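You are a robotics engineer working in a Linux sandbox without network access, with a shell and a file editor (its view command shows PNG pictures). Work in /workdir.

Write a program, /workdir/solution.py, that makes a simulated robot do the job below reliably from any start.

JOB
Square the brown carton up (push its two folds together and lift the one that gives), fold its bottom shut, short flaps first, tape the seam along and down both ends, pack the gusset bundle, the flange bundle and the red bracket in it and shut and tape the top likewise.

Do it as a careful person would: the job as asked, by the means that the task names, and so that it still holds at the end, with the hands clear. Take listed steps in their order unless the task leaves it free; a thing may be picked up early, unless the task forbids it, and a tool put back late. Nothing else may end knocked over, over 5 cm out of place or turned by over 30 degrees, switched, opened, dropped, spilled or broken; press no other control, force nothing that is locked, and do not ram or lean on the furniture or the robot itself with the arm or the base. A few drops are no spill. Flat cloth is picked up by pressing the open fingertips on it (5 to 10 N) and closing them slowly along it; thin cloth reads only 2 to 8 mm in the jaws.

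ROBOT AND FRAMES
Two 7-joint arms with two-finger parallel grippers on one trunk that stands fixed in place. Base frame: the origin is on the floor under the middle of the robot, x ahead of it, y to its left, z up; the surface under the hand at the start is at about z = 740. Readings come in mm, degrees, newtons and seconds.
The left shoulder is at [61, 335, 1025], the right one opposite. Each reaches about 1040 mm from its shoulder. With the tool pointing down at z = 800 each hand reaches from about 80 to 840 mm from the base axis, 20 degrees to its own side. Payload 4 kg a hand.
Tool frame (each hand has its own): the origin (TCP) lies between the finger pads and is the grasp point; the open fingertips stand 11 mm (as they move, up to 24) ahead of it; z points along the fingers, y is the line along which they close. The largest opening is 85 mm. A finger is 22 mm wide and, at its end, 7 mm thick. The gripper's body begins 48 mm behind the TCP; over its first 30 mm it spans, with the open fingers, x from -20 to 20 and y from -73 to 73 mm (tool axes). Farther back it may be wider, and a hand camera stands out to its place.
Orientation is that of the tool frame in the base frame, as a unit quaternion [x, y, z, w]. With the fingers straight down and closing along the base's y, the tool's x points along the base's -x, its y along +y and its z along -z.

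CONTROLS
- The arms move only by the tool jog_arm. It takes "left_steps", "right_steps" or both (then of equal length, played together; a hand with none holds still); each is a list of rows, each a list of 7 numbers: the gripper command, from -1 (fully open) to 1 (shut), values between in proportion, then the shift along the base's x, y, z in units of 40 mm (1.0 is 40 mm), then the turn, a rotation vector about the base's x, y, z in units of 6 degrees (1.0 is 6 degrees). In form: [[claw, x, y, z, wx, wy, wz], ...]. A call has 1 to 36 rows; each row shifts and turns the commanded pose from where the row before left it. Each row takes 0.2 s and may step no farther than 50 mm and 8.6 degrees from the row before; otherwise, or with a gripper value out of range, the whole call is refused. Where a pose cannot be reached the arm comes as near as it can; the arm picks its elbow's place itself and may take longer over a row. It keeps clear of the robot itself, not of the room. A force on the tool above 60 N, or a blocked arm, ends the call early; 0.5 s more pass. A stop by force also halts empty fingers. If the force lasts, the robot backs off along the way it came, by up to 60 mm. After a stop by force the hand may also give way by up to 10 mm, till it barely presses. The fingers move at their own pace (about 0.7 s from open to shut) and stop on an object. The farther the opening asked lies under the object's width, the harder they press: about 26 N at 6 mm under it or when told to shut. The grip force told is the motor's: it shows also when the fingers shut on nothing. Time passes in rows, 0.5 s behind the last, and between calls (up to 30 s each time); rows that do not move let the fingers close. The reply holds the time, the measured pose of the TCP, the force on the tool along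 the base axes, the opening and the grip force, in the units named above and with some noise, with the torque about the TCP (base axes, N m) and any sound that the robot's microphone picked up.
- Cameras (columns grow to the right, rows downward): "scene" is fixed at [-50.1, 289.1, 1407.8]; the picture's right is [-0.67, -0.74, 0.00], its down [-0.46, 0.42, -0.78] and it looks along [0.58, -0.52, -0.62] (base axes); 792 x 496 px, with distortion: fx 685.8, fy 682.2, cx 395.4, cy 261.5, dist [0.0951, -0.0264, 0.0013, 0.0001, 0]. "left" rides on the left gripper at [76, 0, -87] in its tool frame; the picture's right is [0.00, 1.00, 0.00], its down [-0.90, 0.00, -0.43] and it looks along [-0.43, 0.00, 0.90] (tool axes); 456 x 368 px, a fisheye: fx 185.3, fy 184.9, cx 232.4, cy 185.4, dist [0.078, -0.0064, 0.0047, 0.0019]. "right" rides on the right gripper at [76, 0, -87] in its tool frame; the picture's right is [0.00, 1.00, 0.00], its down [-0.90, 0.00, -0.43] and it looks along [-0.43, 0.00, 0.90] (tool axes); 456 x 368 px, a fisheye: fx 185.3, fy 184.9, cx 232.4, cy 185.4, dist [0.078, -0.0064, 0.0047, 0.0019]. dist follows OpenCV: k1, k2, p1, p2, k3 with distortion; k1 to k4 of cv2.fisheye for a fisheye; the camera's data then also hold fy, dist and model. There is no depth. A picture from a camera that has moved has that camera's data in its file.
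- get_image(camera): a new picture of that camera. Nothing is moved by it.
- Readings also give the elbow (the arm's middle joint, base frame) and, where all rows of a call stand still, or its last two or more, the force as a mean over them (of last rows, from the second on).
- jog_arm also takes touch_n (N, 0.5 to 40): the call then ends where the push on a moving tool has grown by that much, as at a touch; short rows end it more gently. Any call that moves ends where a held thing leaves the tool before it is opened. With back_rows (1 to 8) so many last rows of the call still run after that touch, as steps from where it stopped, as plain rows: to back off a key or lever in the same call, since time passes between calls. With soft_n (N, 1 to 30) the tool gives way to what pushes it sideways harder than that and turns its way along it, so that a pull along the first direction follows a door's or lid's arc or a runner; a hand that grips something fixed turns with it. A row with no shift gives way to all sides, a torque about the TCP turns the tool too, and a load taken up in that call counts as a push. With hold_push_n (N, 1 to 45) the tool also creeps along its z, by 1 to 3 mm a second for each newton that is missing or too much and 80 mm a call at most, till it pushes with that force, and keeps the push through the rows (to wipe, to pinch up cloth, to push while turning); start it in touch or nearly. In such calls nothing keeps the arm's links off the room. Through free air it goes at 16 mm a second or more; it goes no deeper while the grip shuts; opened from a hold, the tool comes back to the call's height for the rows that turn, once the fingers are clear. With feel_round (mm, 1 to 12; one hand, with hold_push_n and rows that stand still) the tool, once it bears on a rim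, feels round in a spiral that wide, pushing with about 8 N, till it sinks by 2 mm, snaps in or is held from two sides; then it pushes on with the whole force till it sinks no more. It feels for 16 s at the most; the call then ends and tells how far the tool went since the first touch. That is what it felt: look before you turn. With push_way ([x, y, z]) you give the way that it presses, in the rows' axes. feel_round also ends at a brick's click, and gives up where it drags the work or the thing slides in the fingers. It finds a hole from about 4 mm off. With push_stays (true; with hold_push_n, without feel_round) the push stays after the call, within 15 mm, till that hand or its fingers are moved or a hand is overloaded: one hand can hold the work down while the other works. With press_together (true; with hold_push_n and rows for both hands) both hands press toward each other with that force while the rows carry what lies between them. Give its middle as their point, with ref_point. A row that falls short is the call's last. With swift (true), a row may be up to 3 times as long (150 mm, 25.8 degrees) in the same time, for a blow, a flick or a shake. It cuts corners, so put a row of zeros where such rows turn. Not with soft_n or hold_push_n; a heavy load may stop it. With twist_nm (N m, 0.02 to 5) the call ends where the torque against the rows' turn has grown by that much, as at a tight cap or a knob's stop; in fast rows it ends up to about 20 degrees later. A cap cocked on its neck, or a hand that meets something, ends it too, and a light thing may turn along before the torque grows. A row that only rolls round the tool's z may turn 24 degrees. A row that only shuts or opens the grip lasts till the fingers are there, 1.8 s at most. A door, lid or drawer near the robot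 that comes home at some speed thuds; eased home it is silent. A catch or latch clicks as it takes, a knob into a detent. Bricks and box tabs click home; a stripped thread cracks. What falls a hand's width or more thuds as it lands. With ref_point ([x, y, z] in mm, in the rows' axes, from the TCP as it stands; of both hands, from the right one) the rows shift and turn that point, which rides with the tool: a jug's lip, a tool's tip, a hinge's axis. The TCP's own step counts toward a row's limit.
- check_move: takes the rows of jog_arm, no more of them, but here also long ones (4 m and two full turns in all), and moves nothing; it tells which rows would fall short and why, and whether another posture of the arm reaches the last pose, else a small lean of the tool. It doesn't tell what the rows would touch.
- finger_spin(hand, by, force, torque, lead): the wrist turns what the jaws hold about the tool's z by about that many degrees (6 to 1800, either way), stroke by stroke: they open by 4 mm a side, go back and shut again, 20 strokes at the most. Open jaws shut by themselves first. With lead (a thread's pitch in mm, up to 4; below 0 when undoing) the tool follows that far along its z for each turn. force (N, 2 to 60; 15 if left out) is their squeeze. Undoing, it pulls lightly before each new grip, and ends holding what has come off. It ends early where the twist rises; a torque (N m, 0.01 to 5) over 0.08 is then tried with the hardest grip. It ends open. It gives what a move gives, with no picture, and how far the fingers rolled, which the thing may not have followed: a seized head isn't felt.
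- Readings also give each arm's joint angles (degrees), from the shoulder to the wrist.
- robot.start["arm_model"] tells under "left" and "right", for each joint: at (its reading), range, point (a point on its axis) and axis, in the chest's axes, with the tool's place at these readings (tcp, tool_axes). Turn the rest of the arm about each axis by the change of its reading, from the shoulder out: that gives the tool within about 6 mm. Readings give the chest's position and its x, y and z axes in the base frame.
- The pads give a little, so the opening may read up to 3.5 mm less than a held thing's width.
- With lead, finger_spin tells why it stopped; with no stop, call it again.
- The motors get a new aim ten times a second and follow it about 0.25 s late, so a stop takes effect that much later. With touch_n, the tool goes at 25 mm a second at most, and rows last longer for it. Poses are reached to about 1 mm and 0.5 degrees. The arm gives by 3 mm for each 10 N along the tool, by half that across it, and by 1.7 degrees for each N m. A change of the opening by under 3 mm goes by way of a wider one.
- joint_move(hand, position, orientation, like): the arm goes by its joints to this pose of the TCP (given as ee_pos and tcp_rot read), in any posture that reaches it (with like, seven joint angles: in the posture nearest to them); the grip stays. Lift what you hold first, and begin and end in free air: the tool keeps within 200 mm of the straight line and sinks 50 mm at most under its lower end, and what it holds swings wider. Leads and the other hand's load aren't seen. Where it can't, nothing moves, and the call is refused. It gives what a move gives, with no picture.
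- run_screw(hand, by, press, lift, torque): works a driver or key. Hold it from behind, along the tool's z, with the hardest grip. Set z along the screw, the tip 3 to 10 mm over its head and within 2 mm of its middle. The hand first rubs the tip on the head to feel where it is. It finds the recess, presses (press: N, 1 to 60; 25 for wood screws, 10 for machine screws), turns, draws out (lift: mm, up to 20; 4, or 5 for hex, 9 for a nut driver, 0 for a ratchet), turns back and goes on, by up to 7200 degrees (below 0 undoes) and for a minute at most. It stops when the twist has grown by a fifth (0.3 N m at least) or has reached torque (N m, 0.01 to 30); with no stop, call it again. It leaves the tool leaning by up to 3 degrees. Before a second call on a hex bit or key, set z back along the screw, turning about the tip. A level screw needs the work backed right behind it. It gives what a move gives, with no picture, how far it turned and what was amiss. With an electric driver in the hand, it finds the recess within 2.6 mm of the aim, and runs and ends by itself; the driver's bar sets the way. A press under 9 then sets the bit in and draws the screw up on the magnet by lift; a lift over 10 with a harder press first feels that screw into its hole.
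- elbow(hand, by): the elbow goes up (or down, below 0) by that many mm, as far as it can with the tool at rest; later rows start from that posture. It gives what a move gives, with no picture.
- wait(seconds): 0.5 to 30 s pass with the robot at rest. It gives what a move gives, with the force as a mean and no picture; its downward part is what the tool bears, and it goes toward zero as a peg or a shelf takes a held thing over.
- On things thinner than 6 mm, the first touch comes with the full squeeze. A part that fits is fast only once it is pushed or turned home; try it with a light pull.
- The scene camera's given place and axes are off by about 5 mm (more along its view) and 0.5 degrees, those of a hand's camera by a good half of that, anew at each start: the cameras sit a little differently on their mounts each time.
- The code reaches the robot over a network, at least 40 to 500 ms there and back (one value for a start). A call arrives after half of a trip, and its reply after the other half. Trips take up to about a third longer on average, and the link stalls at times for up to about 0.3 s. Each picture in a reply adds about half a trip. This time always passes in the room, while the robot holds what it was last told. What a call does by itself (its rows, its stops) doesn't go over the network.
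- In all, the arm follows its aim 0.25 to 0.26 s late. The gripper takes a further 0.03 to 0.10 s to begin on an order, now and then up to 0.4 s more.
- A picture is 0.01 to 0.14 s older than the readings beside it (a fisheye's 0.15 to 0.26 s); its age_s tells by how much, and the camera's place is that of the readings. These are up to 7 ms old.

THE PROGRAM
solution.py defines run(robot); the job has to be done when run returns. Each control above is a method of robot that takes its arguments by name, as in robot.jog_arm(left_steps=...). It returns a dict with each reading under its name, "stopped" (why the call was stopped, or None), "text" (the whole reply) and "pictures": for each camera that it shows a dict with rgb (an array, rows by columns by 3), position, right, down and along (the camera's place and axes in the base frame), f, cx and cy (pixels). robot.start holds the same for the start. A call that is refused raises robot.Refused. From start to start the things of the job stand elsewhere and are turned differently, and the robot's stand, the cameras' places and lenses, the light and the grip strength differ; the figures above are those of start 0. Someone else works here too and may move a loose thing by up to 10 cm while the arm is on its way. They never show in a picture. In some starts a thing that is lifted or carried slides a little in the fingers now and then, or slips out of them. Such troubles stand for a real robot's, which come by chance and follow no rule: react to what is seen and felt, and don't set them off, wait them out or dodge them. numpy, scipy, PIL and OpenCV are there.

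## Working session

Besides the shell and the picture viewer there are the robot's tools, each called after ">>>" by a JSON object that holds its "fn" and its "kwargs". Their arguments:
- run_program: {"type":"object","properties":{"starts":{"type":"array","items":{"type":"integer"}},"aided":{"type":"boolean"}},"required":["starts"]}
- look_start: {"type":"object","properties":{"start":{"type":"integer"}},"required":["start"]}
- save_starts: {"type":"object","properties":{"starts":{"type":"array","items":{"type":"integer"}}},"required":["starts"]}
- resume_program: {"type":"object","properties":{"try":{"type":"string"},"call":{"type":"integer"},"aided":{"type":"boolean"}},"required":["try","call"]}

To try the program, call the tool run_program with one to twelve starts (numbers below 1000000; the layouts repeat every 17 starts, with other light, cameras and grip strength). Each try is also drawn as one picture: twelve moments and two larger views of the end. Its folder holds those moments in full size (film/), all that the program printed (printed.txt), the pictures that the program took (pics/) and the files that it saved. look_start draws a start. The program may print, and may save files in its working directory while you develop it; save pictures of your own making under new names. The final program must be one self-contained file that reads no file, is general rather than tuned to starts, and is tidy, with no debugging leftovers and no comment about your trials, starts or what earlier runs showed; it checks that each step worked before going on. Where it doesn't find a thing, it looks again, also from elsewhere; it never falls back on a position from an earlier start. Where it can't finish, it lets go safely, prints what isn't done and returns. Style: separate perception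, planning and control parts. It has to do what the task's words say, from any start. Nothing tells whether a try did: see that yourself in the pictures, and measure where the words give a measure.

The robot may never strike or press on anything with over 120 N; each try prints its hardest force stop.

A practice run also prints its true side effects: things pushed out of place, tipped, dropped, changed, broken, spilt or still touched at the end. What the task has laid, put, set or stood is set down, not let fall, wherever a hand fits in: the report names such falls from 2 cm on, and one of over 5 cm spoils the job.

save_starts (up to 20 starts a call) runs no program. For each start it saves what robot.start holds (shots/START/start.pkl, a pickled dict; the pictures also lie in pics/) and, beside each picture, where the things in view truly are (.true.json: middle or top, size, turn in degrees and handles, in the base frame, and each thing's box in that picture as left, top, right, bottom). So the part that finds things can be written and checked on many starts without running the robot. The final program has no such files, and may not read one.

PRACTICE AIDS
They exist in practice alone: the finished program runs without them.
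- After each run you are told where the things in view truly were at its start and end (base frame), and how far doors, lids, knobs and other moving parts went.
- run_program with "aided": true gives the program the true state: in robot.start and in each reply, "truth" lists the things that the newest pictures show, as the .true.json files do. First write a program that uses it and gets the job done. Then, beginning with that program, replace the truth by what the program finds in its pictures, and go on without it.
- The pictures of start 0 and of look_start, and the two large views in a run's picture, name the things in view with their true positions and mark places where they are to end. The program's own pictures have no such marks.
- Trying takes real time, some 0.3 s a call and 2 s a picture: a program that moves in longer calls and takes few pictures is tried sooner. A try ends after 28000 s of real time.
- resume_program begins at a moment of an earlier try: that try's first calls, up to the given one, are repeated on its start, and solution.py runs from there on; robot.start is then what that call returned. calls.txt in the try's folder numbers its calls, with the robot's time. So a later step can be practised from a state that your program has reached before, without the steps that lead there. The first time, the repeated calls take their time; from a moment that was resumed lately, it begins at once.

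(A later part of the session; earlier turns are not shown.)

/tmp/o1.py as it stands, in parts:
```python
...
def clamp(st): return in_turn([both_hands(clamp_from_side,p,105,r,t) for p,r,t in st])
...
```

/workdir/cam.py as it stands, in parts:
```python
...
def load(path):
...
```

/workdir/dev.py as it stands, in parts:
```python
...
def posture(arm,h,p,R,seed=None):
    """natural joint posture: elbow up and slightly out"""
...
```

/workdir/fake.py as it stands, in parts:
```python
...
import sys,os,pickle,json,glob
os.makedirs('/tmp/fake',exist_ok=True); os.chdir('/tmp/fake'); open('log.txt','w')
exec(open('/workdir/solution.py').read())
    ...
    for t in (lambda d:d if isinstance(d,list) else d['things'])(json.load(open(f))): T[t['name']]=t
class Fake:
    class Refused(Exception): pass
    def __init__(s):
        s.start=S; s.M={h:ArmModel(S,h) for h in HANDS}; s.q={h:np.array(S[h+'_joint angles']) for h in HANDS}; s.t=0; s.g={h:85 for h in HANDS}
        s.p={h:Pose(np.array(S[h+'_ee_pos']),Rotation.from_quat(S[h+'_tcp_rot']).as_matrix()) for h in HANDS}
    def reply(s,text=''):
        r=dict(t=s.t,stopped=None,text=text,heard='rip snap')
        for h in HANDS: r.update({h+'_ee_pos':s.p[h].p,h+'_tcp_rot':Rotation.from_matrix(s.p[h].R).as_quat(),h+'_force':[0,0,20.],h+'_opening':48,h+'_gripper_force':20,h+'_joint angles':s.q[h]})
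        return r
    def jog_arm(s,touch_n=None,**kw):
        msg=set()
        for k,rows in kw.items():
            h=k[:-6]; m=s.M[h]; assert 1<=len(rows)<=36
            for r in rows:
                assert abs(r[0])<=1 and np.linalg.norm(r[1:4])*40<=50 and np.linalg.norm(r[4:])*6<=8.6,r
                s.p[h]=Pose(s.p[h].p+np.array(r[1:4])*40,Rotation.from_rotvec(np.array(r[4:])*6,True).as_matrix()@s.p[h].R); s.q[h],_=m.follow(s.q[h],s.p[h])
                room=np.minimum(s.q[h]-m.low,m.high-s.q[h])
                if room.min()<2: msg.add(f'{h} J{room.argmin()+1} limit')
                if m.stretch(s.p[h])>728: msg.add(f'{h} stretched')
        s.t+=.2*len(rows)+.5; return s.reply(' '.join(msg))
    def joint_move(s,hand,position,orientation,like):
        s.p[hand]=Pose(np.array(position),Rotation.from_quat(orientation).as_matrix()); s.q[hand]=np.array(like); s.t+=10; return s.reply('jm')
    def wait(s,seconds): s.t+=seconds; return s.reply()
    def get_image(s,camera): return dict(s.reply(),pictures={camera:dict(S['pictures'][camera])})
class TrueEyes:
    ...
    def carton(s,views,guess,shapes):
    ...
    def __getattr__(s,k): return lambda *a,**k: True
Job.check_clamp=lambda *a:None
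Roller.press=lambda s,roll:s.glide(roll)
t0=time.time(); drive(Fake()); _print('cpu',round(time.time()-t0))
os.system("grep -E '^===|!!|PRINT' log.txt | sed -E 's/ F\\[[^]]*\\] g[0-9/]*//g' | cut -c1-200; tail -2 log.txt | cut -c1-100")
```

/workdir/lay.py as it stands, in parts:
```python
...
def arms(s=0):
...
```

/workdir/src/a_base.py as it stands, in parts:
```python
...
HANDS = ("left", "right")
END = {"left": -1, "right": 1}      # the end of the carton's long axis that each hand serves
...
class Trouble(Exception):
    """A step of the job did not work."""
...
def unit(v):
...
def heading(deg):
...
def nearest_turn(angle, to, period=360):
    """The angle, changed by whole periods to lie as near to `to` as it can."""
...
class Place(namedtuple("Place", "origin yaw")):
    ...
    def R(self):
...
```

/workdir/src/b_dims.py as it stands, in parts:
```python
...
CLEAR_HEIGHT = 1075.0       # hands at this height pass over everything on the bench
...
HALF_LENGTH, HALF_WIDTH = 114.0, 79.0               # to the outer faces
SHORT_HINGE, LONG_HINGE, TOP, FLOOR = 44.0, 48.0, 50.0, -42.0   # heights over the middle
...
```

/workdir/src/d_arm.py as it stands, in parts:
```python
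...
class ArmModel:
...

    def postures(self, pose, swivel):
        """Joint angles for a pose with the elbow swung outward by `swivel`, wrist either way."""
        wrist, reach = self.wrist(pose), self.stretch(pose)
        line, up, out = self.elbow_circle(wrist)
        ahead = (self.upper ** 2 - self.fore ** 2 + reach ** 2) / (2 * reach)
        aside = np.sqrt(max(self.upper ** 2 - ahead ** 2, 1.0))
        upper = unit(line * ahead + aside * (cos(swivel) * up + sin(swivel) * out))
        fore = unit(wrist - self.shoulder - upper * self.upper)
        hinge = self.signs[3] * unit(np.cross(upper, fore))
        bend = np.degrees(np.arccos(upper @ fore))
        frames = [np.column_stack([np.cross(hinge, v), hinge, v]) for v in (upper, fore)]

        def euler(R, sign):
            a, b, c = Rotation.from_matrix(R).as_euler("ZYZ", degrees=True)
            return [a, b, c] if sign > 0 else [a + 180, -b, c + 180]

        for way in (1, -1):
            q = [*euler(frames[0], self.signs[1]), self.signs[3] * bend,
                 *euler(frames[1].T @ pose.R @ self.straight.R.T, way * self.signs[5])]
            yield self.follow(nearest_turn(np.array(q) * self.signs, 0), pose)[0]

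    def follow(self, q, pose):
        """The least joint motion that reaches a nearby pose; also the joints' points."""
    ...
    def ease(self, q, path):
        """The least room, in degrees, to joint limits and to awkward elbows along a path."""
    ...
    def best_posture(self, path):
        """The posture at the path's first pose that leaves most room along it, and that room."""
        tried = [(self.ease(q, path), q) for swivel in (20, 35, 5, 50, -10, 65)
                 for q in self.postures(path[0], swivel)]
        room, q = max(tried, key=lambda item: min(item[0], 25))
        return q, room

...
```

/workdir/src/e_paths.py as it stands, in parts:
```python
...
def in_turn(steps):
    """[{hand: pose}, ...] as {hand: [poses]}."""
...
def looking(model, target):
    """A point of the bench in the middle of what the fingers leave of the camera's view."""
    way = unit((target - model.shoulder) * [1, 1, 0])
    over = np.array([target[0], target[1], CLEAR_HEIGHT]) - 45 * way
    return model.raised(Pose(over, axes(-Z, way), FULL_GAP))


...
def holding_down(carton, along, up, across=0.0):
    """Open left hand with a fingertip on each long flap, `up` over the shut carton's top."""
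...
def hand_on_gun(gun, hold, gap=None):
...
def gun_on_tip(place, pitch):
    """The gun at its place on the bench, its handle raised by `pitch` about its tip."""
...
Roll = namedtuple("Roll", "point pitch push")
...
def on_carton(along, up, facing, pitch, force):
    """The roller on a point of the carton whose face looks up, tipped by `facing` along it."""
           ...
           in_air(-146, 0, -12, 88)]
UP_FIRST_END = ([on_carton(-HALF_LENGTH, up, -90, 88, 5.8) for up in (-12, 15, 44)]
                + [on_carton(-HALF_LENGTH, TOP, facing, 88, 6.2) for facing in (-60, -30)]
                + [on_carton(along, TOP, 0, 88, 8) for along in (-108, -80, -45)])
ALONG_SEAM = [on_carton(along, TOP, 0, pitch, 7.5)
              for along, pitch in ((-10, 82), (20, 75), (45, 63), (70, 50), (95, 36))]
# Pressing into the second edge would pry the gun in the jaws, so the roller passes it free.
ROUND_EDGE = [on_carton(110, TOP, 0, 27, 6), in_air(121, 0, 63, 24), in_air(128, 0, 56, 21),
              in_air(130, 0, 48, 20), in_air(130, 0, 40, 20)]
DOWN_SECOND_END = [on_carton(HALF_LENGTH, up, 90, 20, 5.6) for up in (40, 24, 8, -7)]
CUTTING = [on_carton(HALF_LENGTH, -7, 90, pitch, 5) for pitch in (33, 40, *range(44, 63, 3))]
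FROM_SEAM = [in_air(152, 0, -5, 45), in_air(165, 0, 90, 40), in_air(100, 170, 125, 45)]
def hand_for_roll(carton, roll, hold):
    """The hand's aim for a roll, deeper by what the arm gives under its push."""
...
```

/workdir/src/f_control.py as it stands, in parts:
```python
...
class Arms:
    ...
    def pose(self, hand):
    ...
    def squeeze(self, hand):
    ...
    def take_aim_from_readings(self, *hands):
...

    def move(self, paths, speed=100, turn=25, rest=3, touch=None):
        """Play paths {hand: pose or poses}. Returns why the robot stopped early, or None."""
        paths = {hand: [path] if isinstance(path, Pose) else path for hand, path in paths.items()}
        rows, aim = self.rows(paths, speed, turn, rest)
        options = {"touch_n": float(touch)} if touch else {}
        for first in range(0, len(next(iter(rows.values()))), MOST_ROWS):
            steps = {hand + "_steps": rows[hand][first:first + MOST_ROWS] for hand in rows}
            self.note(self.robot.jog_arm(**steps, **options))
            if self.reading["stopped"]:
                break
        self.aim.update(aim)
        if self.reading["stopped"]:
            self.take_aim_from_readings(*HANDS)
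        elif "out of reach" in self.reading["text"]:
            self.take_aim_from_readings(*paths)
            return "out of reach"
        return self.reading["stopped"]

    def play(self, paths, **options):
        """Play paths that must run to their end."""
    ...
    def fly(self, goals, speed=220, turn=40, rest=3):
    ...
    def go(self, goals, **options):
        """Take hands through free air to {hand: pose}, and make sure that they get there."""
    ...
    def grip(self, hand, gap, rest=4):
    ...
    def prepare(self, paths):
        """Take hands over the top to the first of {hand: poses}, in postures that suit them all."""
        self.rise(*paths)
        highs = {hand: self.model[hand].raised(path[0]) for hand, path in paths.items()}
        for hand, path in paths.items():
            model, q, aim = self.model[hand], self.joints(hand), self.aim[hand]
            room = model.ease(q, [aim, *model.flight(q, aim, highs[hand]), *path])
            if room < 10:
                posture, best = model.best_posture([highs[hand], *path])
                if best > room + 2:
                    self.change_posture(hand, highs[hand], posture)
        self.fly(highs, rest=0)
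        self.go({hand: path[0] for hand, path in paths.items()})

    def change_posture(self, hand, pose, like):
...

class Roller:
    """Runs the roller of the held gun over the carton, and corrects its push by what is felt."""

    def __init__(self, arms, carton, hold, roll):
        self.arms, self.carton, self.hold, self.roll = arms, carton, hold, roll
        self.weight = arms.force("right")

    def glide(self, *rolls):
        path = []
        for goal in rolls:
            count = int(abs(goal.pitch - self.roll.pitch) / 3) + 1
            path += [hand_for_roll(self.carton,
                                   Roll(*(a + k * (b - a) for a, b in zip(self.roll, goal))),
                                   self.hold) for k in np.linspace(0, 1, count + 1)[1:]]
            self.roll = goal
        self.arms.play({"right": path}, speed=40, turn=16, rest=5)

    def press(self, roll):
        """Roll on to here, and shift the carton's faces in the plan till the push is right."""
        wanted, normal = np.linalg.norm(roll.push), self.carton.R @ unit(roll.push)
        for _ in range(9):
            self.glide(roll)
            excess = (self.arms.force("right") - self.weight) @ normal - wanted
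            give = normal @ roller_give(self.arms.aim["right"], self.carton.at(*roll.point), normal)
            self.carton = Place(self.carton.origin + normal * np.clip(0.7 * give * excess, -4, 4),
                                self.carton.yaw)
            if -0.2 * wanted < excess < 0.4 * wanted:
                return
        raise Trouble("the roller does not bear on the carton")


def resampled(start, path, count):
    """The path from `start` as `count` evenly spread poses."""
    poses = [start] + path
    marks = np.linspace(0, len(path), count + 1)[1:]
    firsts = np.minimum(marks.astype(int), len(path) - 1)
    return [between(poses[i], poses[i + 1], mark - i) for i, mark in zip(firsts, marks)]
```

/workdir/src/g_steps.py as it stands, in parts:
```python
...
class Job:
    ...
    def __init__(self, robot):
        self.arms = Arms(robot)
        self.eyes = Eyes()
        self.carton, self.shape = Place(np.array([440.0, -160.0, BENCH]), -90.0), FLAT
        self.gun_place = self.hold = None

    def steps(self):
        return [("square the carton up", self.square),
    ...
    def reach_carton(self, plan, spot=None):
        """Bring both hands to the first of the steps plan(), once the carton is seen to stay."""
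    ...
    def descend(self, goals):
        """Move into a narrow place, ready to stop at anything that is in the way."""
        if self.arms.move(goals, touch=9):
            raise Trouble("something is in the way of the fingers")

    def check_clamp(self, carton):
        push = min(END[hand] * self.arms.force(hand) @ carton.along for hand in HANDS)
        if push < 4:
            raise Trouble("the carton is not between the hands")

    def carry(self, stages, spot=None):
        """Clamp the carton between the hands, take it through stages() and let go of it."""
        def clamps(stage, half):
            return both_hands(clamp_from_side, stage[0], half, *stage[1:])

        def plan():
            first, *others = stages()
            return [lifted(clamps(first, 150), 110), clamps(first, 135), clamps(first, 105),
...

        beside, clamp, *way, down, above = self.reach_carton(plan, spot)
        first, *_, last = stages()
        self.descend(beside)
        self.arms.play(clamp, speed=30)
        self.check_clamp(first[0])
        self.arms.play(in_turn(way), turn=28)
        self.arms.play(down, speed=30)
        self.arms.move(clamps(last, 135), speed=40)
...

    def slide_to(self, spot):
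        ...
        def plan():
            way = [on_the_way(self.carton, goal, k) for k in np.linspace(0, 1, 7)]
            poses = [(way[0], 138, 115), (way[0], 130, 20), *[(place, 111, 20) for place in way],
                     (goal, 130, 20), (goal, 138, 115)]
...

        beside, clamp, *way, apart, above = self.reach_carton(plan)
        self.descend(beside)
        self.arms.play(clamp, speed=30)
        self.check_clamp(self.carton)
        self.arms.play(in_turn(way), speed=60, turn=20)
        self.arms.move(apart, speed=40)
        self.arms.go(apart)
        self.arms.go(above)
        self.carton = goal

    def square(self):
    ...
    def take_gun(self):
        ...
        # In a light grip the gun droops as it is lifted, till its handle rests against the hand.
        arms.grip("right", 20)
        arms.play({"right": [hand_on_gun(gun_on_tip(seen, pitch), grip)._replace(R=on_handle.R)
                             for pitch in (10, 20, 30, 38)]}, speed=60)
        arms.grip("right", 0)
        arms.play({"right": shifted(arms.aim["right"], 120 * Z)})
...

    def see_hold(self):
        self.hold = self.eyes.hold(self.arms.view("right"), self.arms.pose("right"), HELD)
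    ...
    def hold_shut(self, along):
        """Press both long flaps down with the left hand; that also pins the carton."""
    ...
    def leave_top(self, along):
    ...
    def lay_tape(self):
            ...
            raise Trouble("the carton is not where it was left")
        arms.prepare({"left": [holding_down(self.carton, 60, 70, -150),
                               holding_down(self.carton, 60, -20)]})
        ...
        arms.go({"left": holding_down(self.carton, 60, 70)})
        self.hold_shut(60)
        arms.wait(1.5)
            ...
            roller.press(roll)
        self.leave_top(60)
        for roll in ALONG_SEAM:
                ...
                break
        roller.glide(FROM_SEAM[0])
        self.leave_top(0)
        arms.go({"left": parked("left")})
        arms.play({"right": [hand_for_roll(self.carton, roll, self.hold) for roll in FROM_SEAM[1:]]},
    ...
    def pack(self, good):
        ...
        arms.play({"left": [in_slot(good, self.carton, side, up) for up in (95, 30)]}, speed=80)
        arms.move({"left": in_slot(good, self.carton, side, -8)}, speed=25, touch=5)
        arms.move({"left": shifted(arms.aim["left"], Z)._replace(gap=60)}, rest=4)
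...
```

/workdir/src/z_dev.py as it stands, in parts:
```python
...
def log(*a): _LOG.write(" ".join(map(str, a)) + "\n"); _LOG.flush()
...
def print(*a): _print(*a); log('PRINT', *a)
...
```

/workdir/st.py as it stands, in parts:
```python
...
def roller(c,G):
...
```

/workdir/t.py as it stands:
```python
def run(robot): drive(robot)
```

View /workdir/v/m.png

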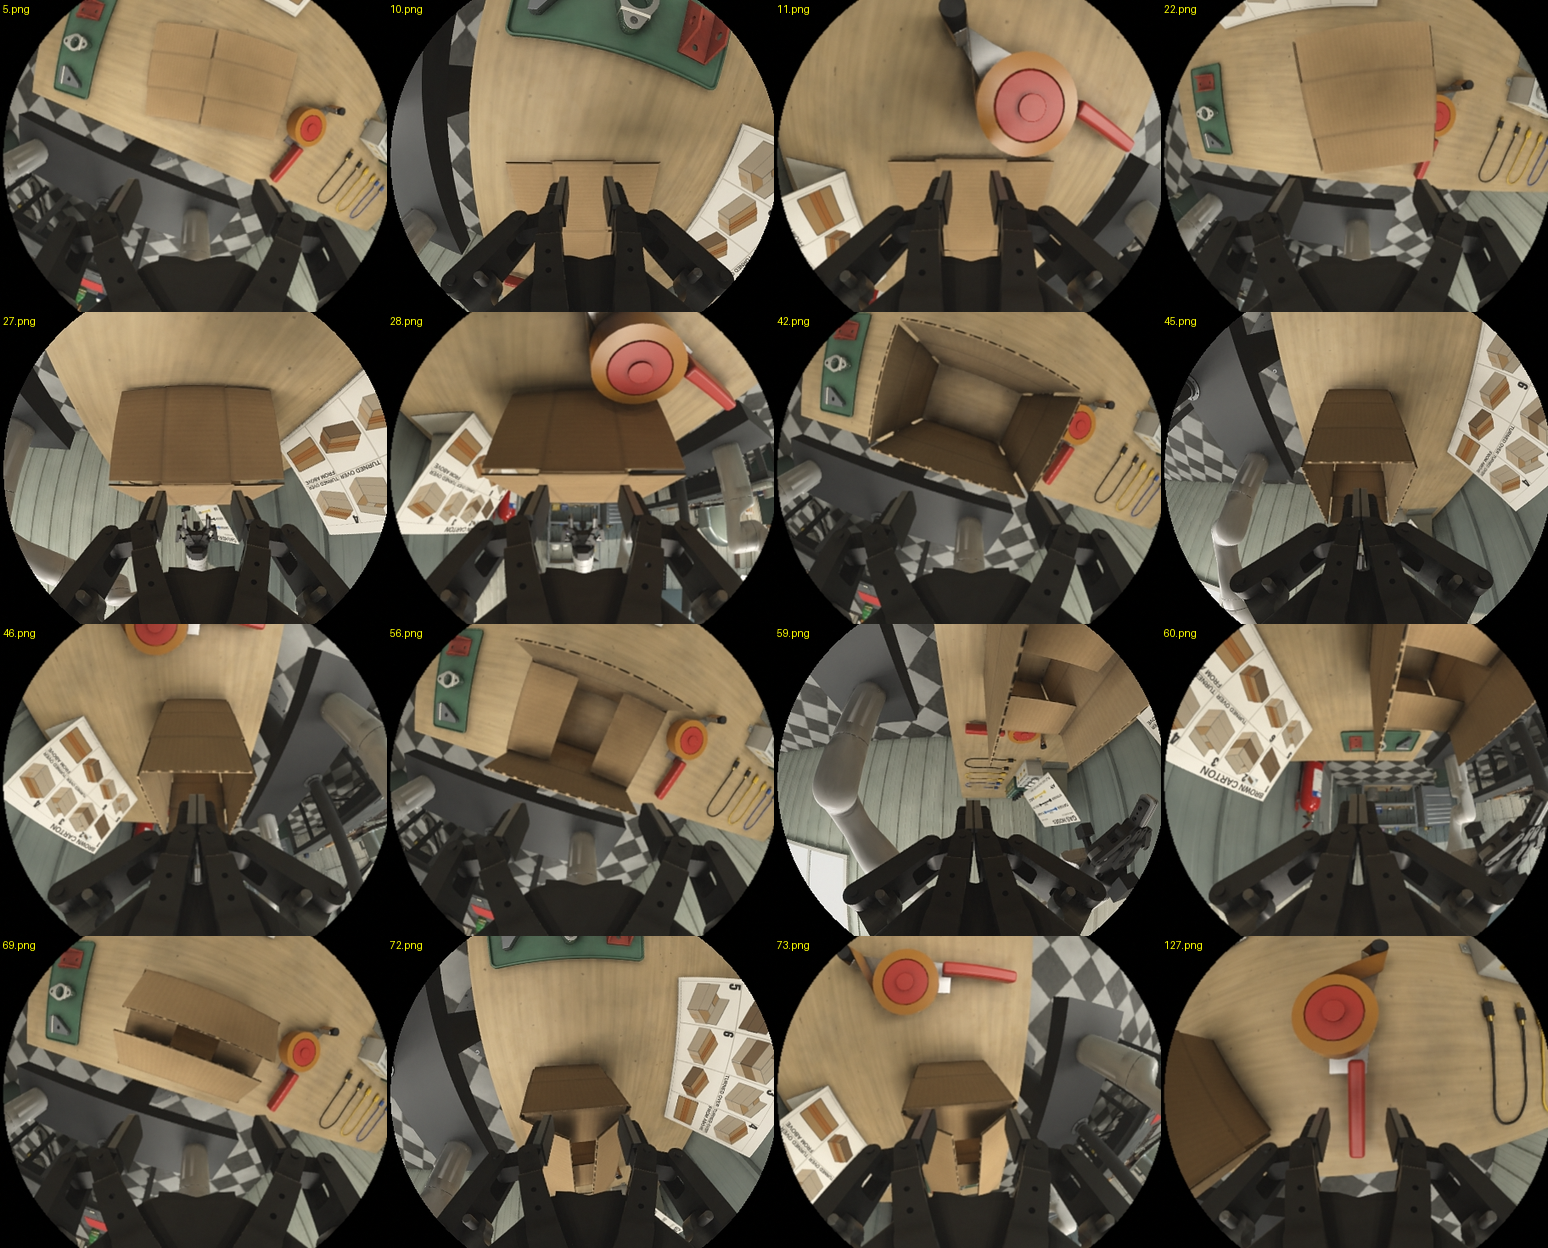

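```bash
cd /workdir; python3 - <<'EOF'
import re
def sub(path, old, new, n=1):
    s=open(path).read(); assert s.count(old)>=1, (path, old); open(path,'w').write(s.replace(old,new) if n==0 else s.replace(old,new,n))
# ---- postures
sub('src/d_arm.py','''    def postures(self, pose, swivel):
        """Joint angles for a pose with the elbow swung outward by `swivel`, wrist either way."""''','''    def posture(self, pose, swivel):
        """Joint angles for a pose, with the elbow swung outward by `swivel`."""''')
sub('src/d_arm.py','''        for way in (1, -1):
            q = [*euler(frames[0], self.signs[1]), self.signs[3] * bend,
                 *euler(frames[1].T @ pose.R @ self.straight.R.T, way * self.signs[5])]
            yield self.follow(nearest_turn(np.array(q) * self.signs, 0), pose)[0]
''','''        q = [*euler(frames[0], self.signs[1]), self.signs[3] * bend,
             *euler(frames[1].T @ pose.R @ self.straight.R.T, self.signs[5])]
        return self.follow(nearest_turn(np.array(q) * self.signs, 0), pose)[0]
''')
sub('src/d_arm.py','''        tried = [(self.ease(q, path), q) for swivel in (20, 35, 5, 50, -10, 65)
                 for q in self.postures(path[0], swivel)]
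        room, q = max(tried, key=lambda item: min(item[0], 25))
''','''        postures = [self.posture(path[0], swivel) for swivel in (20, 35, 5, 50, -10, 65)]
        room, q = max(((self.ease(q, path), q) for q in postures), key=lambda way: min(way[0], 25))
''')
sub('src/e_paths.py','''    way = unit((target - model.shoulder) * [1, 1, 0])
    over = np.array([target[0], target[1], CLEAR_HEIGHT]) - 45 * way
    return''','''    way = unit((target - model.shoulder) * [1, 1, 0])
    over = model.shoulder + way * max((target - model.shoulder) @ way - 45, 320)
    return''')
sub('src/e_paths.py','''UP_FIRST_END = ([on_carton(-HALF_LENGTH, up, -90, 88, 5.8) for up in (-12, 15, 44)]
                + [on_carton(-HALF_LENGTH, TOP, facing, 88, 6.2) for facing in (-60, -30)]
                + [on_carton(along, TOP, 0, 88, 8) for along in (-108, -80, -45)])
ALONG_SEAM = [on_carton(along, TOP, 0, pitch, 7.5)
              for along, pitch in ((-10, 82), (20, 75), (45, 63), (70, 50), (95, 36))]
''','''UP_FIRST_END = ([on_carton(-HALF_LENGTH, up, -90, 88, 5.8) for up in (-12, 44)]
                + [on_carton(-HALF_LENGTH, TOP, facing, 88, 6.2) for facing in (-60, -30)]
                + [on_carton(along, TOP, 0, 88, 9) for along in (-108, -62)])
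ALONG_SEAM = [on_carton(along, TOP, 0, pitch, force)
              for along, pitch, force in ((20, 82, 10), (90, 65, 8), (98, 36, 5.5))]
''')
sub('src/e_paths.py','for up in (40, 24, 8, -7)]','for up in (40, -7)]')
sub('src/e_paths.py','for pitch in (33, 40, *range(44, 63, 3))]','for pitch in range(42, 67, 4)]')
sub('src/e_paths.py','on_carton(110, TOP, 0, 27, 6)','on_carton(110, TOP, 0, 27, 5.5)')
# ---- control
sub('src/f_control.py','''    def move(self, paths, speed=100, turn=25, rest=3, touch=None):
        """Play paths {hand: pose or poses}. Returns why the robot stopped early, or None."""''','''    def move(self, paths, speed=100, turn=25, rest=3, **options):
        """Play paths {hand: pose or poses}. Returns why the robot stopped early, or None."""''')
sub('src/f_control.py','''        options = {"touch_n": float(touch)} if touch else {}
''','')
sub('src/f_control.py','''        self.fly(highs, rest=0)
        self.go({hand: path[0] for hand, path in paths.items()})
''','''        firsts = {hand: path[0] for hand, path in paths.items()}
        if any(np.linalg.norm(highs[hand].p - firsts[hand].p) > 1 for hand in paths):
            self.fly(highs, rest=0)
        self.go(firsts)
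''')
s=open('src/f_control.py').read()
a=s.index('class Roller:'); b=s.index('def resampled')
s=s[:a]+'''class Roller:
    """Runs the roller of the held gun over the carton.

    The robot keeps up the push by itself. What it creeps for that is left out of the hand's aim,
    so it carries over to the next rolls and makes up for errors in what was seen.
    """

    def __init__(self, arms, carton, hold, roll):
        self.arms, self.carton, self.hold, self.roll = arms, carton, hold, roll
        self.weight = arms.force("right")

    def glide(self, *rolls, rest=3, **options):
        path = []
        for goal in rolls:
            count = int(abs(goal.pitch - self.roll.pitch) / 3) + 1
            path += [hand_for_roll(self.carton,
                                   Roll(*(a + k * (b - a) for a, b in zip(self.roll, goal))),
                                   self.hold) for k in np.linspace(0, 1, count + 1)[1:]]
            self.roll = goal
        self.arms.play({"right": path}, speed=30, turn=14, rest=rest, **options)

    def press(self, roll):
        """Roll on to here, pushing as the roll says."""
        wanted, normal = np.linalg.norm(roll.push), self.carton.R @ unit(roll.push)
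        for _ in range(3):
            self.glide(roll, rest=5, push_way=(-normal).tolist(),
                       hold_push_n=float(max(1, wanted + self.weight @ normal)))
            if (self.arms.force("right") - self.weight) @ normal > 0.7 * wanted:
                return


'''+s[b:]
open('src/f_control.py','w').write(s)
# ---- steps
g='src/g_steps.py'
sub(g,'self.arms.move(goals, touch=9)','self.arms.move(goals, touch_n=9)')
sub(g,'speed=25, touch=5)','speed=25, touch_n=5)')
sub(g,'''    def check_clamp(self, carton):
        push = min(END[hand] * self.arms.force(hand) @ carton.along for hand in HANDS)
        if push < 4:
            raise Trouble("the carton is not between the hands")
''','''    def clamp(self, beside, tight):
        """Come down beside the carton's ends and press on them."""
        self.descend(beside)
        self.arms.play(tight, speed=30)
        if min(END[hand] * self.arms.force(hand) @ self.carton.along for hand in HANDS) < 3:
            self.arms.move(beside, speed=40)
            raise Trouble("the carton is not between the hands")
''')
sub(g,'''        beside, clamp, *way, down, above = self.reach_carton(plan, spot)
        first, *_, last = stages()
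        self.descend(beside)
        self.arms.play(clamp, speed=30)
        self.check_clamp(first[0])
''','''        beside, tight, *way, down, above = self.reach_carton(plan, spot)
        last = stages()[-1]
        self.clamp(beside, tight)
''')
sub(g,'*[(place, 111, 20) for place in way]','*[(place, 107, 20) for place in way]')
sub(g,'''        beside, clamp, *way, apart, above = self.reach_carton(plan)
        self.descend(beside)
        self.arms.play(clamp, speed=30)
        self.check_clamp(self.carton)
        self.arms.play(in_turn(way), speed=60, turn=20)
        self.arms.move(apart, speed=40)
        self.arms.go(apart)
        self.arms.go(above)
        self.carton = goal
''','''        beside, tight, *way, apart, above = self.reach_carton(plan)
        self.clamp(beside, tight)
        self.arms.play(in_turn(way), speed=60, turn=20)
        self.carton = goal
        if self.arms.move(apart, speed=40):
            self.arms.go(apart)
        self.arms.go(above)
''')
sub(g,'''        arms.grip("right", 20)
        arms.play({"right": [hand_on_gun(gun_on_tip(seen, pitch), grip)._replace(R=on_handle.R)
                             for pitch in (10, 20, 30, 38)]}, speed=60)
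''','''        self.grip_lightly()
        arms.play({"right": [hand_on_gun(gun_on_tip(seen, pitch), grip)._replace(R=on_handle.R)
                             for pitch in (10, 20, 29)]}, speed=60)
''')
sub(g,'''    def see_hold(self):''','''    def grip_lightly(self):
        self.arms.grip("right", self.light_gap)
        if self.arms.squeeze("right") < 7:
            self.light_gap -= 0.3 * (9 - self.arms.squeeze("right"))
            self.arms.grip("right", self.light_gap)

    def see_hold(self):''')
sub(g,'''        arms.grip("right", 20)
        arms.move({"right": [hand_on_gun(gun_on_tip(place, k''','''        arms.grip("right", self.light_gap)
        arms.move({"right": [hand_on_gun(gun_on_tip(place, k''')
sub(g,'''        self.gun_place = self.hold = None
''','''        self.gun_place = self.hold = None
        self.light_gap = 20.0
''')
sub(g,'holding_down(self.carton, 60, ','holding_down(self.carton, 75, ',0)
sub(g,'self.hold_shut(60)','self.hold_shut(75)')
sub(g,'self.leave_top(60)','self.leave_top(75)')
sub(g,'''        roller.glide(FROM_SEAM[0])
''','''        roller.glide(FROM_SEAM[0])
        arms.take_aim_from_readings("right")
''')
sub('fake.py','def jog_arm(s,touch_n=None,**kw):','def jog_arm(s,touch_n=None,push_way=None,hold_push_n=None,**kw):')
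sub('fake.py','Job.check_clamp=lambda *a:None','Job.clamp=lambda s,a,b:(s.descend(a),s.arms.play(b,speed=30))')
sub('fake.py','"grep -E \'^===|!!|PRINT\' log.txt','"grep -E \'!!|PRINT\' log.txt | grep -v jm$')
sub('fake.py',"os.makedirs('/tmp/fake',exist_ok=True); os.chdir('/tmp/fake')","os.makedirs('/tmp/fake'+sys.argv[1],exist_ok=True); os.chdir('/tmp/fake'+sys.argv[1])")
sub('fake.py','tail -2 log.txt | cut -c1-100"','tail -2 log.txt | cut -c1-60; grep -c joint_move log.txt"')
EOF
./build.sh t.py; for n in 0 1 2 3 4 5 6 7 8 9 10 11 12 13 14 15 16; do echo $n; done | xargs -P2 -I{} sh -c 'python3 fake.py {} > /tmp/fk{}.txt 2>&1'; for n in 0 1 2 3 4 5 6 7 8 9 10 11 12 13 14 15 16; do echo "#$n"; cat /tmp/fk$n.txt | cut -c1-190 | grep -v "packed, shut"; done
```

```text
#0
Traceback (most recent call last):
  File "/workdir/fake.py", line 44, in <module>
    t0=time.time(); drive(Fake()); _print('cpu',round(time.time()-t0))
                    ~~~~~^^^^^^^^
  File "<string>", line 1197, in drive
  File "<string>", line 1084, in run
  File "<string>", line 1189, in go
  File "<string>", line 922, in tape
  File "<string>", line 935, in take_gun
  File "<string>", line 767, in search
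  File "/workdir/fake.py", line 38, in gun
    def gun(s,views,guess=None): g=T['red tape gun']; return Place(np.array(g['centre']),g['yaw'])
                                   ~^^^^^^^^^^^^^^^^
KeyError: 'red tape gun'
#1
[312] search<find_carton 827s | l [400 145 1075] F[0. 0. 20.
15
cpu 11
#2
[308] search<find_carton 803s | l [400 145 1075] F[0. 0. 20.
12
cpu 15
#3
Traceback (most recent call last):
  File "/workdir/fake.py", line 44, in <module>
    t0=time.time(); drive(Fake()); _print('cpu',round(time.time()-t0))
                    ~~~~~^^^^^^^^
  File "<string>", line 1197, in drive
  File "<string>", line 1084, in run
  File "<string>", line 1189, in go
  File "<string>", line 855, in square
  File "<string>", line 774, in find_carton
  File "<string>", line 767, in search
  File "<string>", line 776, in <lambda>
  File "/workdir/fake.py", line 36, in carton
    if s.first: s.first=False; b=T['brown carton']; return Place(np.array([*b['centre'][:2],740.]),b['yaw']),FLAT
                                 ~^^^^^^^^^^^^^^^^
KeyError: 'brown carton'
#4
[21] reach_carton<carry 71s | l [423 -168 1075] q[68 17 27 99 -49 30 -123] | r [512 -453 1075] q[-43 53 -39 42 -7 119 -59] !! right J6 limit
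[22] reach_carton<carry 73s | l [423 -168 936] q[49 28 3 111 -103 15 -64] | r [563 -483 936] q[-39 68 -35 34 -1 114 -51] !! right J6 limit
[311] search<find_carton 822s | l [400 145 1075] F[0. 0. 20.
15
cpu 13
#5
Traceback (most recent call last):
  File "/workdir/fake.py", line 44, in <module>
    t0=time.time(); drive(Fake()); _print('cpu',round(time.time()-t0))
                    ~~~~~^^^^^^^^
  File "<string>", line 1197, in drive
  File "<string>", line 1084, in run
  File "<string>", line 1189, in go
  File "<string>", line 855, in square
  File "<string>", line 774, in find_carton
  File "<string>", line 767, in search
  File "<string>", line 776, in <lambda>
  File "/workdir/fake.py", line 36, in carton
    if s.first: s.first=False; b=T['brown carton']; return Place(np.array([*b['centre'][:2],740.]),b['yaw']),FLAT
                                 ~^^^^^^^^^^^^^^^^
KeyError: 'brown carton'
#6
Traceback (most recent call last):
  File "/workdir/fake.py", line 44, in <module>
    t0=time.time(); drive(Fake()); _print('cpu',round(time.time()-t0))
                    ~~~~~^^^^^^^^
  File "<string>", line 1197, in drive
  File "<string>", line 1084, in run
  File "<string>", line 1189, in go
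  File "<string>", line 855, in square
  File "<string>", line 774, in find_carton
  File "<string>", line 767, in search
  File "<string>", line 776, in <lambda>
  File "/workdir/fake.py", line 36, in carton
    if s.first: s.first=False; b=T['brown carton']; return Place(np.array([*b['centre'][:2],740.]),b['yaw']),FLAT
                                 ~^^^^^^^^^^^^^^^^
KeyError: 'brown carton'
#7
Traceback (most recent call last):
  File "/workdir/fake.py", line 44, in <module>
    t0=time.time(); drive(Fake()); _print('cpu',round(time.time()-t0))
                    ~~~~~^^^^^^^^
  File "<string>", line 1197, in drive
  File "<string>", line 1084, in run
  File "<string>", line 1189, in go
  File "<string>", line 922, in tape
  File "<string>", line 935, in take_gun
  File "<string>", line 767, in search
  File "/workdir/fake.py", line 38, in gun
    def gun(s,views,guess=None): g=T['red tape gun']; return Place(np.array(g['centre']),g['yaw'])
                                   ~^^^^^^^^^^^^^^^^
KeyError: 'red tape gun'
#8
Traceback (most recent call last):
  File "/workdir/fake.py", line 44, in <module>
    t0=time.time(); drive(Fake()); _print('cpu',round(time.time()-t0))
                    ~~~~~^^^^^^^^
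  File "<string>", line 1197, in drive
  File "<string>", line 1084, in run
  File "<string>", line 1189, in go
  File "<string>", line 855, in square
  File "<string>", line 774, in find_carton
  File "<string>", line 767, in search
  File "<string>", line 776, in <lambda>
  File "/workdir/fake.py", line 36, in carton
    if s.first: s.first=False; b=T['brown carton']; return Place(np.array([*b['centre'][:2],740.]),b['yaw']),FLAT
                                 ~^^^^^^^^^^^^^^^^
KeyError: 'brown carton'
#9
Traceback (most recent call last):
  File "/workdir/fake.py", line 44, in <module>
    t0=time.time(); drive(Fake()); _print('cpu',round(time.time()-t0))
                    ~~~~~^^^^^^^^
  File "<string>", line 1197, in drive
  File "<string>", line 1084, in run
  File "<string>", line 1189, in go
  File "<string>", line 855, in square
  File "<string>", line 774, in find_carton
  File "<string>", line 767, in search
  File "<string>", line 776, in <lambda>
  File "/workdir/fake.py", line 36, in carton
    if s.first: s.first=False; b=T['brown carton']; return Place(np.array([*b['centre'][:2],740.]),b['yaw']),FLAT
                                 ~^^^^^^^^^^^^^^^^
KeyError: 'brown carton'
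#10
[312] search<find_carton 835s | l [400 145 1075] F[0. 0. 20.
16
cpu 11
#11
[307] search<find_carton 780s | l [400 145 1075] F[0. 0. 20.
11
cpu 9
#12
[311] search<find_carton 831s | l [400 145 1075] F[0. 0. 20.
15
cpu 14
#13
[310] search<find_carton 825s | l [400 145 1075] F[0. 0. 20.
14
cpu 15
#14
[313] search<find_carton 839s | l [400 145 1075] F[0. 0. 20.
17
cpu 13
#15
[310] search<find_carton 814s | l [400 145 1075] F[0. 0. 20.
14
cpu 15
#16
[309] search<find_carton 810s | l [400 145 1075] F[0. 0. 20.
13
cpu 14
```

```bash
cd /workdir; cat lay.py; python3 lay.py | cut -c1-260
```

```text
import sys,pickle,json,glob; sys.path.insert(0,'/workdir')
from dev import *
def layout(s):
    T={}
    for f in glob.glob(f'/workdir/shots/{s}/pics/*.true.json'):
        for t in json.load(open(f))['things']: T[t['name'].replace('brown carton ','')]=t
    return T
def arms(s=0):
    st=pickle.load(open(f'/workdir/shots/{s}/start.pkl','rb')); return {h:Arm(st,h) for h in ('left','right')}
```

```bash
cd /workdir; python3 - <<'EOF'
import json,glob
for s in range(17):
    T={}
    for f in glob.glob(f'/workdir/shots/{s}/pics/*.true.json'):
        for t in json.load(open(f))['things']: T[t['name'].replace('brown carton ','')]=t
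    f=lambda k:(f"({T[k]['centre'][0]:.0f},{T[k]['centre'][1]:.0f},{T[k]['yaw']:.0f})" if k in T else '-')
    print(s,'cart',f('brown carton'),'back',f('back wall'),'gun',f('red tape gun'),'gus',f('gusset bundle'),'fl',f('flange bundle'),'br',f('red bracket'))
print(list(T))
EOF
```

```text
Traceback (most recent call last):
  File "<stdin>", line 7, in <module>
  File "<stdin>", line 6, in <lambda>
KeyError: 'yaw'
```

```bash
cd /workdir; python3 - <<'EOF'
import json,glob
for s in range(17):
    T={}
    for f in glob.glob(f'/workdir/shots/{s}/pics/*.true.json'):
        for t in json.load(open(f))['things']: T[t['name'].replace('brown carton ','')]=t
    f=lambda k:(f"({T[k]['centre'][0]:.0f},{T[k]['centre'][1]:.0f},{T[k].get('yaw',0):.0f})" if k in T else '-')
    print(s,'cart',f('brown carton'),'back',f('back wall'),'gun',f('red tape gun'),'gus',f('gusset bundle'),'fl',f('flange bundle'),'br',f('red bracket'))
print(list(T))
EOF
```

```text
0 cart (462,-197,-69) back (516,-337,0) gun - gus (494,88,-97) fl (588,76,-97) br (682,63,-97)
1 cart (365,-205,-97) back (348,-354,0) gun (452,-542,-12) gus (311,7,-89) fl (406,8,-89) br (501,9,-89)
2 cart (411,-141,-89) back (414,-291,0) gun (526,-538,-27) gus (633,238,133) fl (563,174,133) br (493,109,133)
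3 cart - back (353,-273,0) gun (470,-516,-5) gus (585,104,91) fl (490,102,91) br (395,100,91)
4 cart (424,-170,-66) back (485,-307,0) gun (476,-529,-8) gus (382,123,-60) fl (464,171,-60) br (547,218,-60)
5 cart - back (443,-312,0) gun - gus (555,228,137) fl (491,158,137) br (427,88,137)
6 cart - back (394,-348,0) gun - gus (538,181,147) fl (485,102,147) br (433,22,147)
7 cart (493,-79,-66) back (555,-216,0) gun - gus (508,214,-106) fl (599,189,-106) br (691,163,-106)
8 cart - back (487,-379,0) gun (498,-612,10) gus (507,219,-172) fl (521,125,-172) br (534,31,-172)
9 cart - back (384,-264,0) gun - gus (365,288,-141) fl (424,215,-141) br (484,141,-141)
10 cart (458,-94,-76) back (494,-240,0) gun (450,-487,13) gus (661,126,86) fl (567,133,86) br (472,140,86)
11 cart (533,-166,-83) back (550,-315,0) gun (469,-629,17) gus (536,22,-3) fl (541,117,-3) br (545,212,-3)
12 cart (366,-110,-75) back (404,-256,0) gun (484,-625,1) gus (629,166,96) fl (534,156,96) br (440,145,96)
13 cart (414,-178,-90) back (414,-328,0) gun (482,-628,21) gus (397,185,-138) fl (461,115,-138) br (526,45,-138)
14 cart (488,-124,-75) back (527,-268,0) gun (482,-471,-6) gus (370,203,-87) fl (465,207,-87) br (560,212,-87)
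15 cart (440,-180,-90) back (440,-330,0) gun (480,-595,0) gus (406,61,-56) fl (485,114,-56) br (564,167,-56)
16 cart (396,-166,-109) back (346,-307,0) gun (482,-547,-14) gus (680,192,90) fl (585,192,90) br (490,192,90)
['brown carton', 'gusset bundle', 'inside', 'flange bundle', 'red bracket', 'front top flap', 'left top flap', 'back top flap', 'left wall', 'back wall', 'green goods tray', 'carton leaflet', 'left bottom flap', 'front bottom flap', 'back bottom flap', 'red tape gun']
```

```bash
cd /workdir; python3 - <<'EOF'
s=open('fake.py').read()
s=s.replace("class Fake:","""if 'brown carton' not in T: c=T['brown carton back wall']['centre']; yw={3:-100,5:-80,6:-105,8:-85,9:-112}[N]; T['brown carton']=dict(centre=np.array(c)-150*heading(yw),yaw=yw)
T.setdefault('red tape gun',dict(centre=[450+N*8,-480-N*15,769],yaw=-27+N*5))
class Fake:""")
open('fake.py','w').write(s)
EOF
cat > fakeall.sh <<'EOF'
#!/bin/bash
cd /workdir; L=${@:-0 1 2 3 4 5 6 7 8 9 10 11 12 13 14 15 16}
for n in $L; do echo $n; done | xargs -P2 -I{} sh -c 'python3 fake.py {} > /tmp/fk{}.txt 2>&1'; for n in $L; do echo "#$n $(tail -3 /tmp/fk$n.txt | cut -c1-32 | tr '\n' ' ')"; head -n -3 /tmp/fk$n.txt | cut -c1-190 | grep -v "packed, shut" | tail -6; done
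EOF
chmod +x fakeall.sh; ./fakeall.sh 0 3 5 6 7 8 9; sed -E 's/ F\[[^]]*\] g[0-9/]*//g' /tmp/fake10/log.txt | awk '/=== step 4/{f=1} /=== step 5/{exit} f' | cut -c1-170
```

```text
#0 11 The carton is packed, shut and t cpu 14 
[20] reach_carton<carry 59s | l [461 -194 1075] q[59 23 21 90 -50 36 -120] | r [509 -468 1075] q[-46 53 -42 43 -6 119 -61] !! right J6 limit
[21] reach_carton<carry 61s | l [461 -194 936] q[45 33 0 101 -81 17 -82] | r [585 -517 936] q[-36 76 -37 13 1 126 -53] !! right J6 limit
[24] reach_carton<carry 63s | l [461 -194 936] q[45 33 0 101 -81 17 -82] | r [585 -517 936] q[-36 76 -37 13 1 126 -53] !! right J6 limit
[25] descend<carry 65s | l [466 -208 826] q[48 47 4 102 -122 22 -41] | r [579 -503 826] q[-40 78 -36 31 3 107 -48] !! right J6 limit
[206] take_good<pack 524s | l [682 63 999] q[22 65 -16 6 15 109 73] !! left stretched
[308] search<find_carton 790s | l [400 145 1075] F[0. 0. 20.
#3 15 The carton is packed, shut and t cpu 15 
[311] search<find_carton 828s | l [400 145 1075] F[0. 0. 20.
#5 13 The carton is packed, shut and t cpu 14 
[308] search<find_carton 811s | l [400 145 1075] F[0. 0. 20.
#6 11 The carton is packed, shut and t cpu 12 
[307] search<find_carton 803s | l [400 145 1075] F[0. 0. 20.
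#7 13 The carton is packed, shut and t cpu 13 
[20] reach_carton<carry 62s | l [492 -77 1075] q[52 17 28 100 -58 41 -104] | r [558 -363 1075] q[-27 50 -16 42 -25 117 -58] !! right J6 limit
[21] reach_carton<carry 64s | l [492 -77 936] q[43 29 17 112 -92 32 -65] | r [632 -392 936] q[-24 71 -14 21 -23 118 -56] !! right J6 limit
[24] reach_carton<carry 65s | l [492 -77 936] q[43 29 17 112 -92 32 -65] | r [632 -392 936] q[-24 71 -14 21 -23 118 -56] !! right J6 limit
[32] search<find_carton 84s | l [440 -14 1075] q[8 37 5 118 -94 91 -115] | r [440 -376 1075] q[-43 48 -1 90 -54 117 -124] !! right J6 limit
[308] search<find_carton 801s | l [400 145 1075] F[0. 0. 20.
#8 12 The carton is packed, shut and t cpu 13 
[21] reach_carton<carry 69s | l [474 -227 1075] q[50 32 17 76 -54 52 -107] | r [489 -557 1075] q[-60 58 -58 41 4 116 -71] !! right J6 limit
[309] search<find_carton 804s | l [400 145 1075] F[0. 0. 20.
#9 12 The carton is packed, shut and t cpu 10 
[307] search<find_carton 805s | l [400 145 1075] F[0. 0. 20.
=== step 4 tape the bottom from call 62
[63] reach_carton<slide_to joint_move 217s | l [437 -44 1075] q[60 22 21 75 -6 72 -129] !! jm
[64] reach_carton<slide_to 220s | l [437 -44 1075] q[60 22 21 75 -6 72 -129] | r [443 -346 1075] q[-39 25 -52 80 12 93 -102] 
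[65] reach_carton<slide_to 221s | l [437 -44 998] q[60 25 20 86 -7 59 -129] | r [443 -346 998] q[-39 29 -50 90 14 80 -103] 
[68] reach_carton<slide_to 223s | l [437 -44 998] q[60 25 20 86 -7 59 -129] | r [443 -346 998] q[-39 29 -50 90 14 80 -103] 
[69] descend<slide_to 225s | l [437 -52 903] q[59 31 18 94 -10 45 -128] | r [443 -338 903] q[-36 35 -47 100 20 65 -108] 
[70] slide_to<tape 227s | l [437 -75 903] q[60 33 18 90 -10 46 -130] | r [443 -315 903] q[-33 35 -47 100 19 65 -110] 
[71] slide_to<tape 231s | l [512 -148 903] q[41 49 -3 60 -7 64 -72] | r [312 -282 903] q[-43 10 -44 131 -7 42 -144] 
[72] slide_to<tape 233s | l [532 -136 903] q[39 50 -3 58 -7 65 -70] | r [292 -294 903] q[-48 7 -44 134 -10 42 -137] 
[73] slide_to<tape 235s | l [538 -132 998] q[39 47 -3 45 -7 81 -71] | r [286 -298 998] q[-56 -9 -41 123 -18 68 -125] 
[74] search<take_gun 236s | l [508 -106 1075] q[39 40 -3 45 -7 88 -72] | r [286 -298 1075] q[-57 -14 -36 111 -19 85 -125] 
[75] search<take_gun joint_move 246s | r [430 -529 1075] q[-62 22 -49 82 16 84 -15] !! jm
[76] search<take_gun 248s | l [400 145 1075] q[23 11 -6 89 1 80 -30] | r [430 -529 1075] q[-62 22 -49 82 16 84 -15] 
[78] take_gun<tape joint_move 258s | r [371 -523 1075] q[-120 24 -99 104 13 64 32] !! jm
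[79] take_gun<tape 259s | r [371 -523 1075] q[-120 24 -99 104 13 64 32] 
[80] take_gun<tape 261s | r [371 -523 876] q[-93 32 -63 127 30 26 24] 
[82] take_gun<tape 263s | r [387 -519 829] q[-79 35 -49 129 37 16 17] 
[83] descend<take_gun 264s | r [407 -515 773] q[-62 40 -29 130 43 3 11] 
[84] grip_lightly<take_gun 266s | r [407 -515 773] q[-62 40 -29 130 43 3 11] 
[85] take_gun<tape 269s | r [447 -506 866] q[-73 34 -53 120 33 25 13] 
[86] take_gun<tape 270s | r [447 -506 866] q[-73 34 -53 120 33 25 13] 
[87] take_gun<tape 273s | r [447 -506 986] q[-88 26 -72 109 19 47 22] 
[89] lay_tape<tape 275s | l [372 -152 1075] q[49 40 -21 46 13 96 -6] 
[91] lay_tape<tape 278s | l [271 -119 1075] q[-11 22 -66 110 -35 34 80] 
[92] lay_tape<tape 280s | l [271 -119 1006] q[-7 32 -65 117 -35 21 87] 
[93] lay_tape<tape 284s | r [410 -431 1152] q[-83 40 -65 79 -21 97 -21] 
[94] lay_tape<tape 288s | r [559 -126 1051] q[-14 50 -44 54 -9 94 -77] 
[96] lay_tape<tape 289s | r [559 -126 1051] q[-14 50 -44 54 -9 94 -77] 
[97] lay_tape<tape 291s | l [350 -246 1006] q[19 40 -44 90 -27 29 76] 
[98] hold_shut<lay_tape 294s | l [350 -246 930] q[18 49 -46 95 -26 19 82] 
[99] lay_tape<tape wait 295s | l [350 -246 930] q[18 49 -46 95 -26 19 82] | r [559 -126 1051] q[-14 50 -44 54 -9 94 -77] 
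[100] lay_tape<tape 298s | r [536 -141 1051] q[-18 47 -45 61 -10 91 -75] 
[101] lay_tape<tape 301s | r [536 -141 1107] q[-17 45 -46 53 -11 99 -79] 
[102] lay_tape<tape 302s | r [535 -141 1119] q[-16 45 -46 51 -11 101 -80] 
[103] lay_tape<tape 304s | r [534 -141 1122] q[-16 45 -46 50 -11 101 -80] 
[104] lay_tape<tape 305s | r [528 -145 1122] q[-17 44 -46 52 -12 101 -80] 
[105] lay_tape<tape 308s | r [489 -169 1122] q[-25 39 -48 63 -14 98 -76] 
[106] leave_top<lay_tape 311s | l [282 -136 996] q[-2 34 -62 115 -33 19 86] 
[107] lay_tape<tape 315s | r [401 -224 1124] q[-46 26 -53 85 -20 93 -60] 
[108] lay_tape<tape 321s | r [289 -294 1117] q[-86 9 -56 107 -30 98 -15] 
[109] lay_tape<tape 326s | r [208 -345 1065] q[-109 20 -47 124 -24 95 31] 
[110] lay_tape<tape 328s | l [414 -206 966] q[11 47 -45 88 -24 32 83] 
[111] hold_shut<lay_tape 330s | l [414 -206 930] q[11 51 -46 90 -24 28 86] 
[112] lay_tape<tape 335s | r [155 -378 1003] q[-115 41 -41 126 -12 88 46] 
[113] lay_tape<tape 337s | r [161 -374 1005] q[-115 41 -41 126 -13 87 46] 
[114] lay_tape<tape 339s | r [161 -374 958] q[-112 48 -38 127 -10 79 46] 
[115] lay_tape<tape 344s | r [205 -347 1016] q[-104 23 -44 127 -21 85 27] 
[116] lay_tape<tape 346s | r [186 -359 1022] q[-106 21 -43 125 -18 89 27] 
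[117] leave_top<lay_tape 348s | l [345 -96 996] q[-9 36 -58 110 -30 29 90] 
[118] lay_tape<tape 354s | l [400 145 1075] q[14 12 -18 89 4 80 -32] 
[119] lay_tape<tape 357s | r [320 -476 1152] q[-88 30 -44 83 -26 111 -1] 
[121] put_gun_back<tape 361s | r [438 -508 1005] q[-81 15 -55 108 -1 48 43] 
[122] put_gun_back<tape 363s | r [438 -508 880] q[-69 27 -43 120 11 25 35] 
[123] put_gun_back<tape 365s | r [438 -508 863] q[-67 29 -41 122 12 21 34] 
[124] put_gun_back<tape 366s | r [438 -508 863] q[-67 29 -41 122 12 21 34] 
[125] put_gun_back<tape 370s | r [400 -516 777] q[-62 38 -28 130 19 3 36] 
[126] put_gun_back<tape 371s | r [400 -516 777] q[-62 38 -28 130 19 3 36] 
[127] put_gun_back<tape 373s | r [377 -522 842] q[-78 30 -44 129 16 16 39] 
[128] search<find_carton 375s | r [377 -522 1075] q[-120 8 -81 103 -9 64 56] 
[129] search<find_carton joint_move 385s | r [369 -230 1075] q[-49 16 -83 97 16 81 -17] !! jm
[130] search<find_carton 386s | l [400 145 1075] q[14 12 -18 89 4 80 -32] | r [369 -230 1075] q[-49 16 -83 97 16 81 -17] 
```

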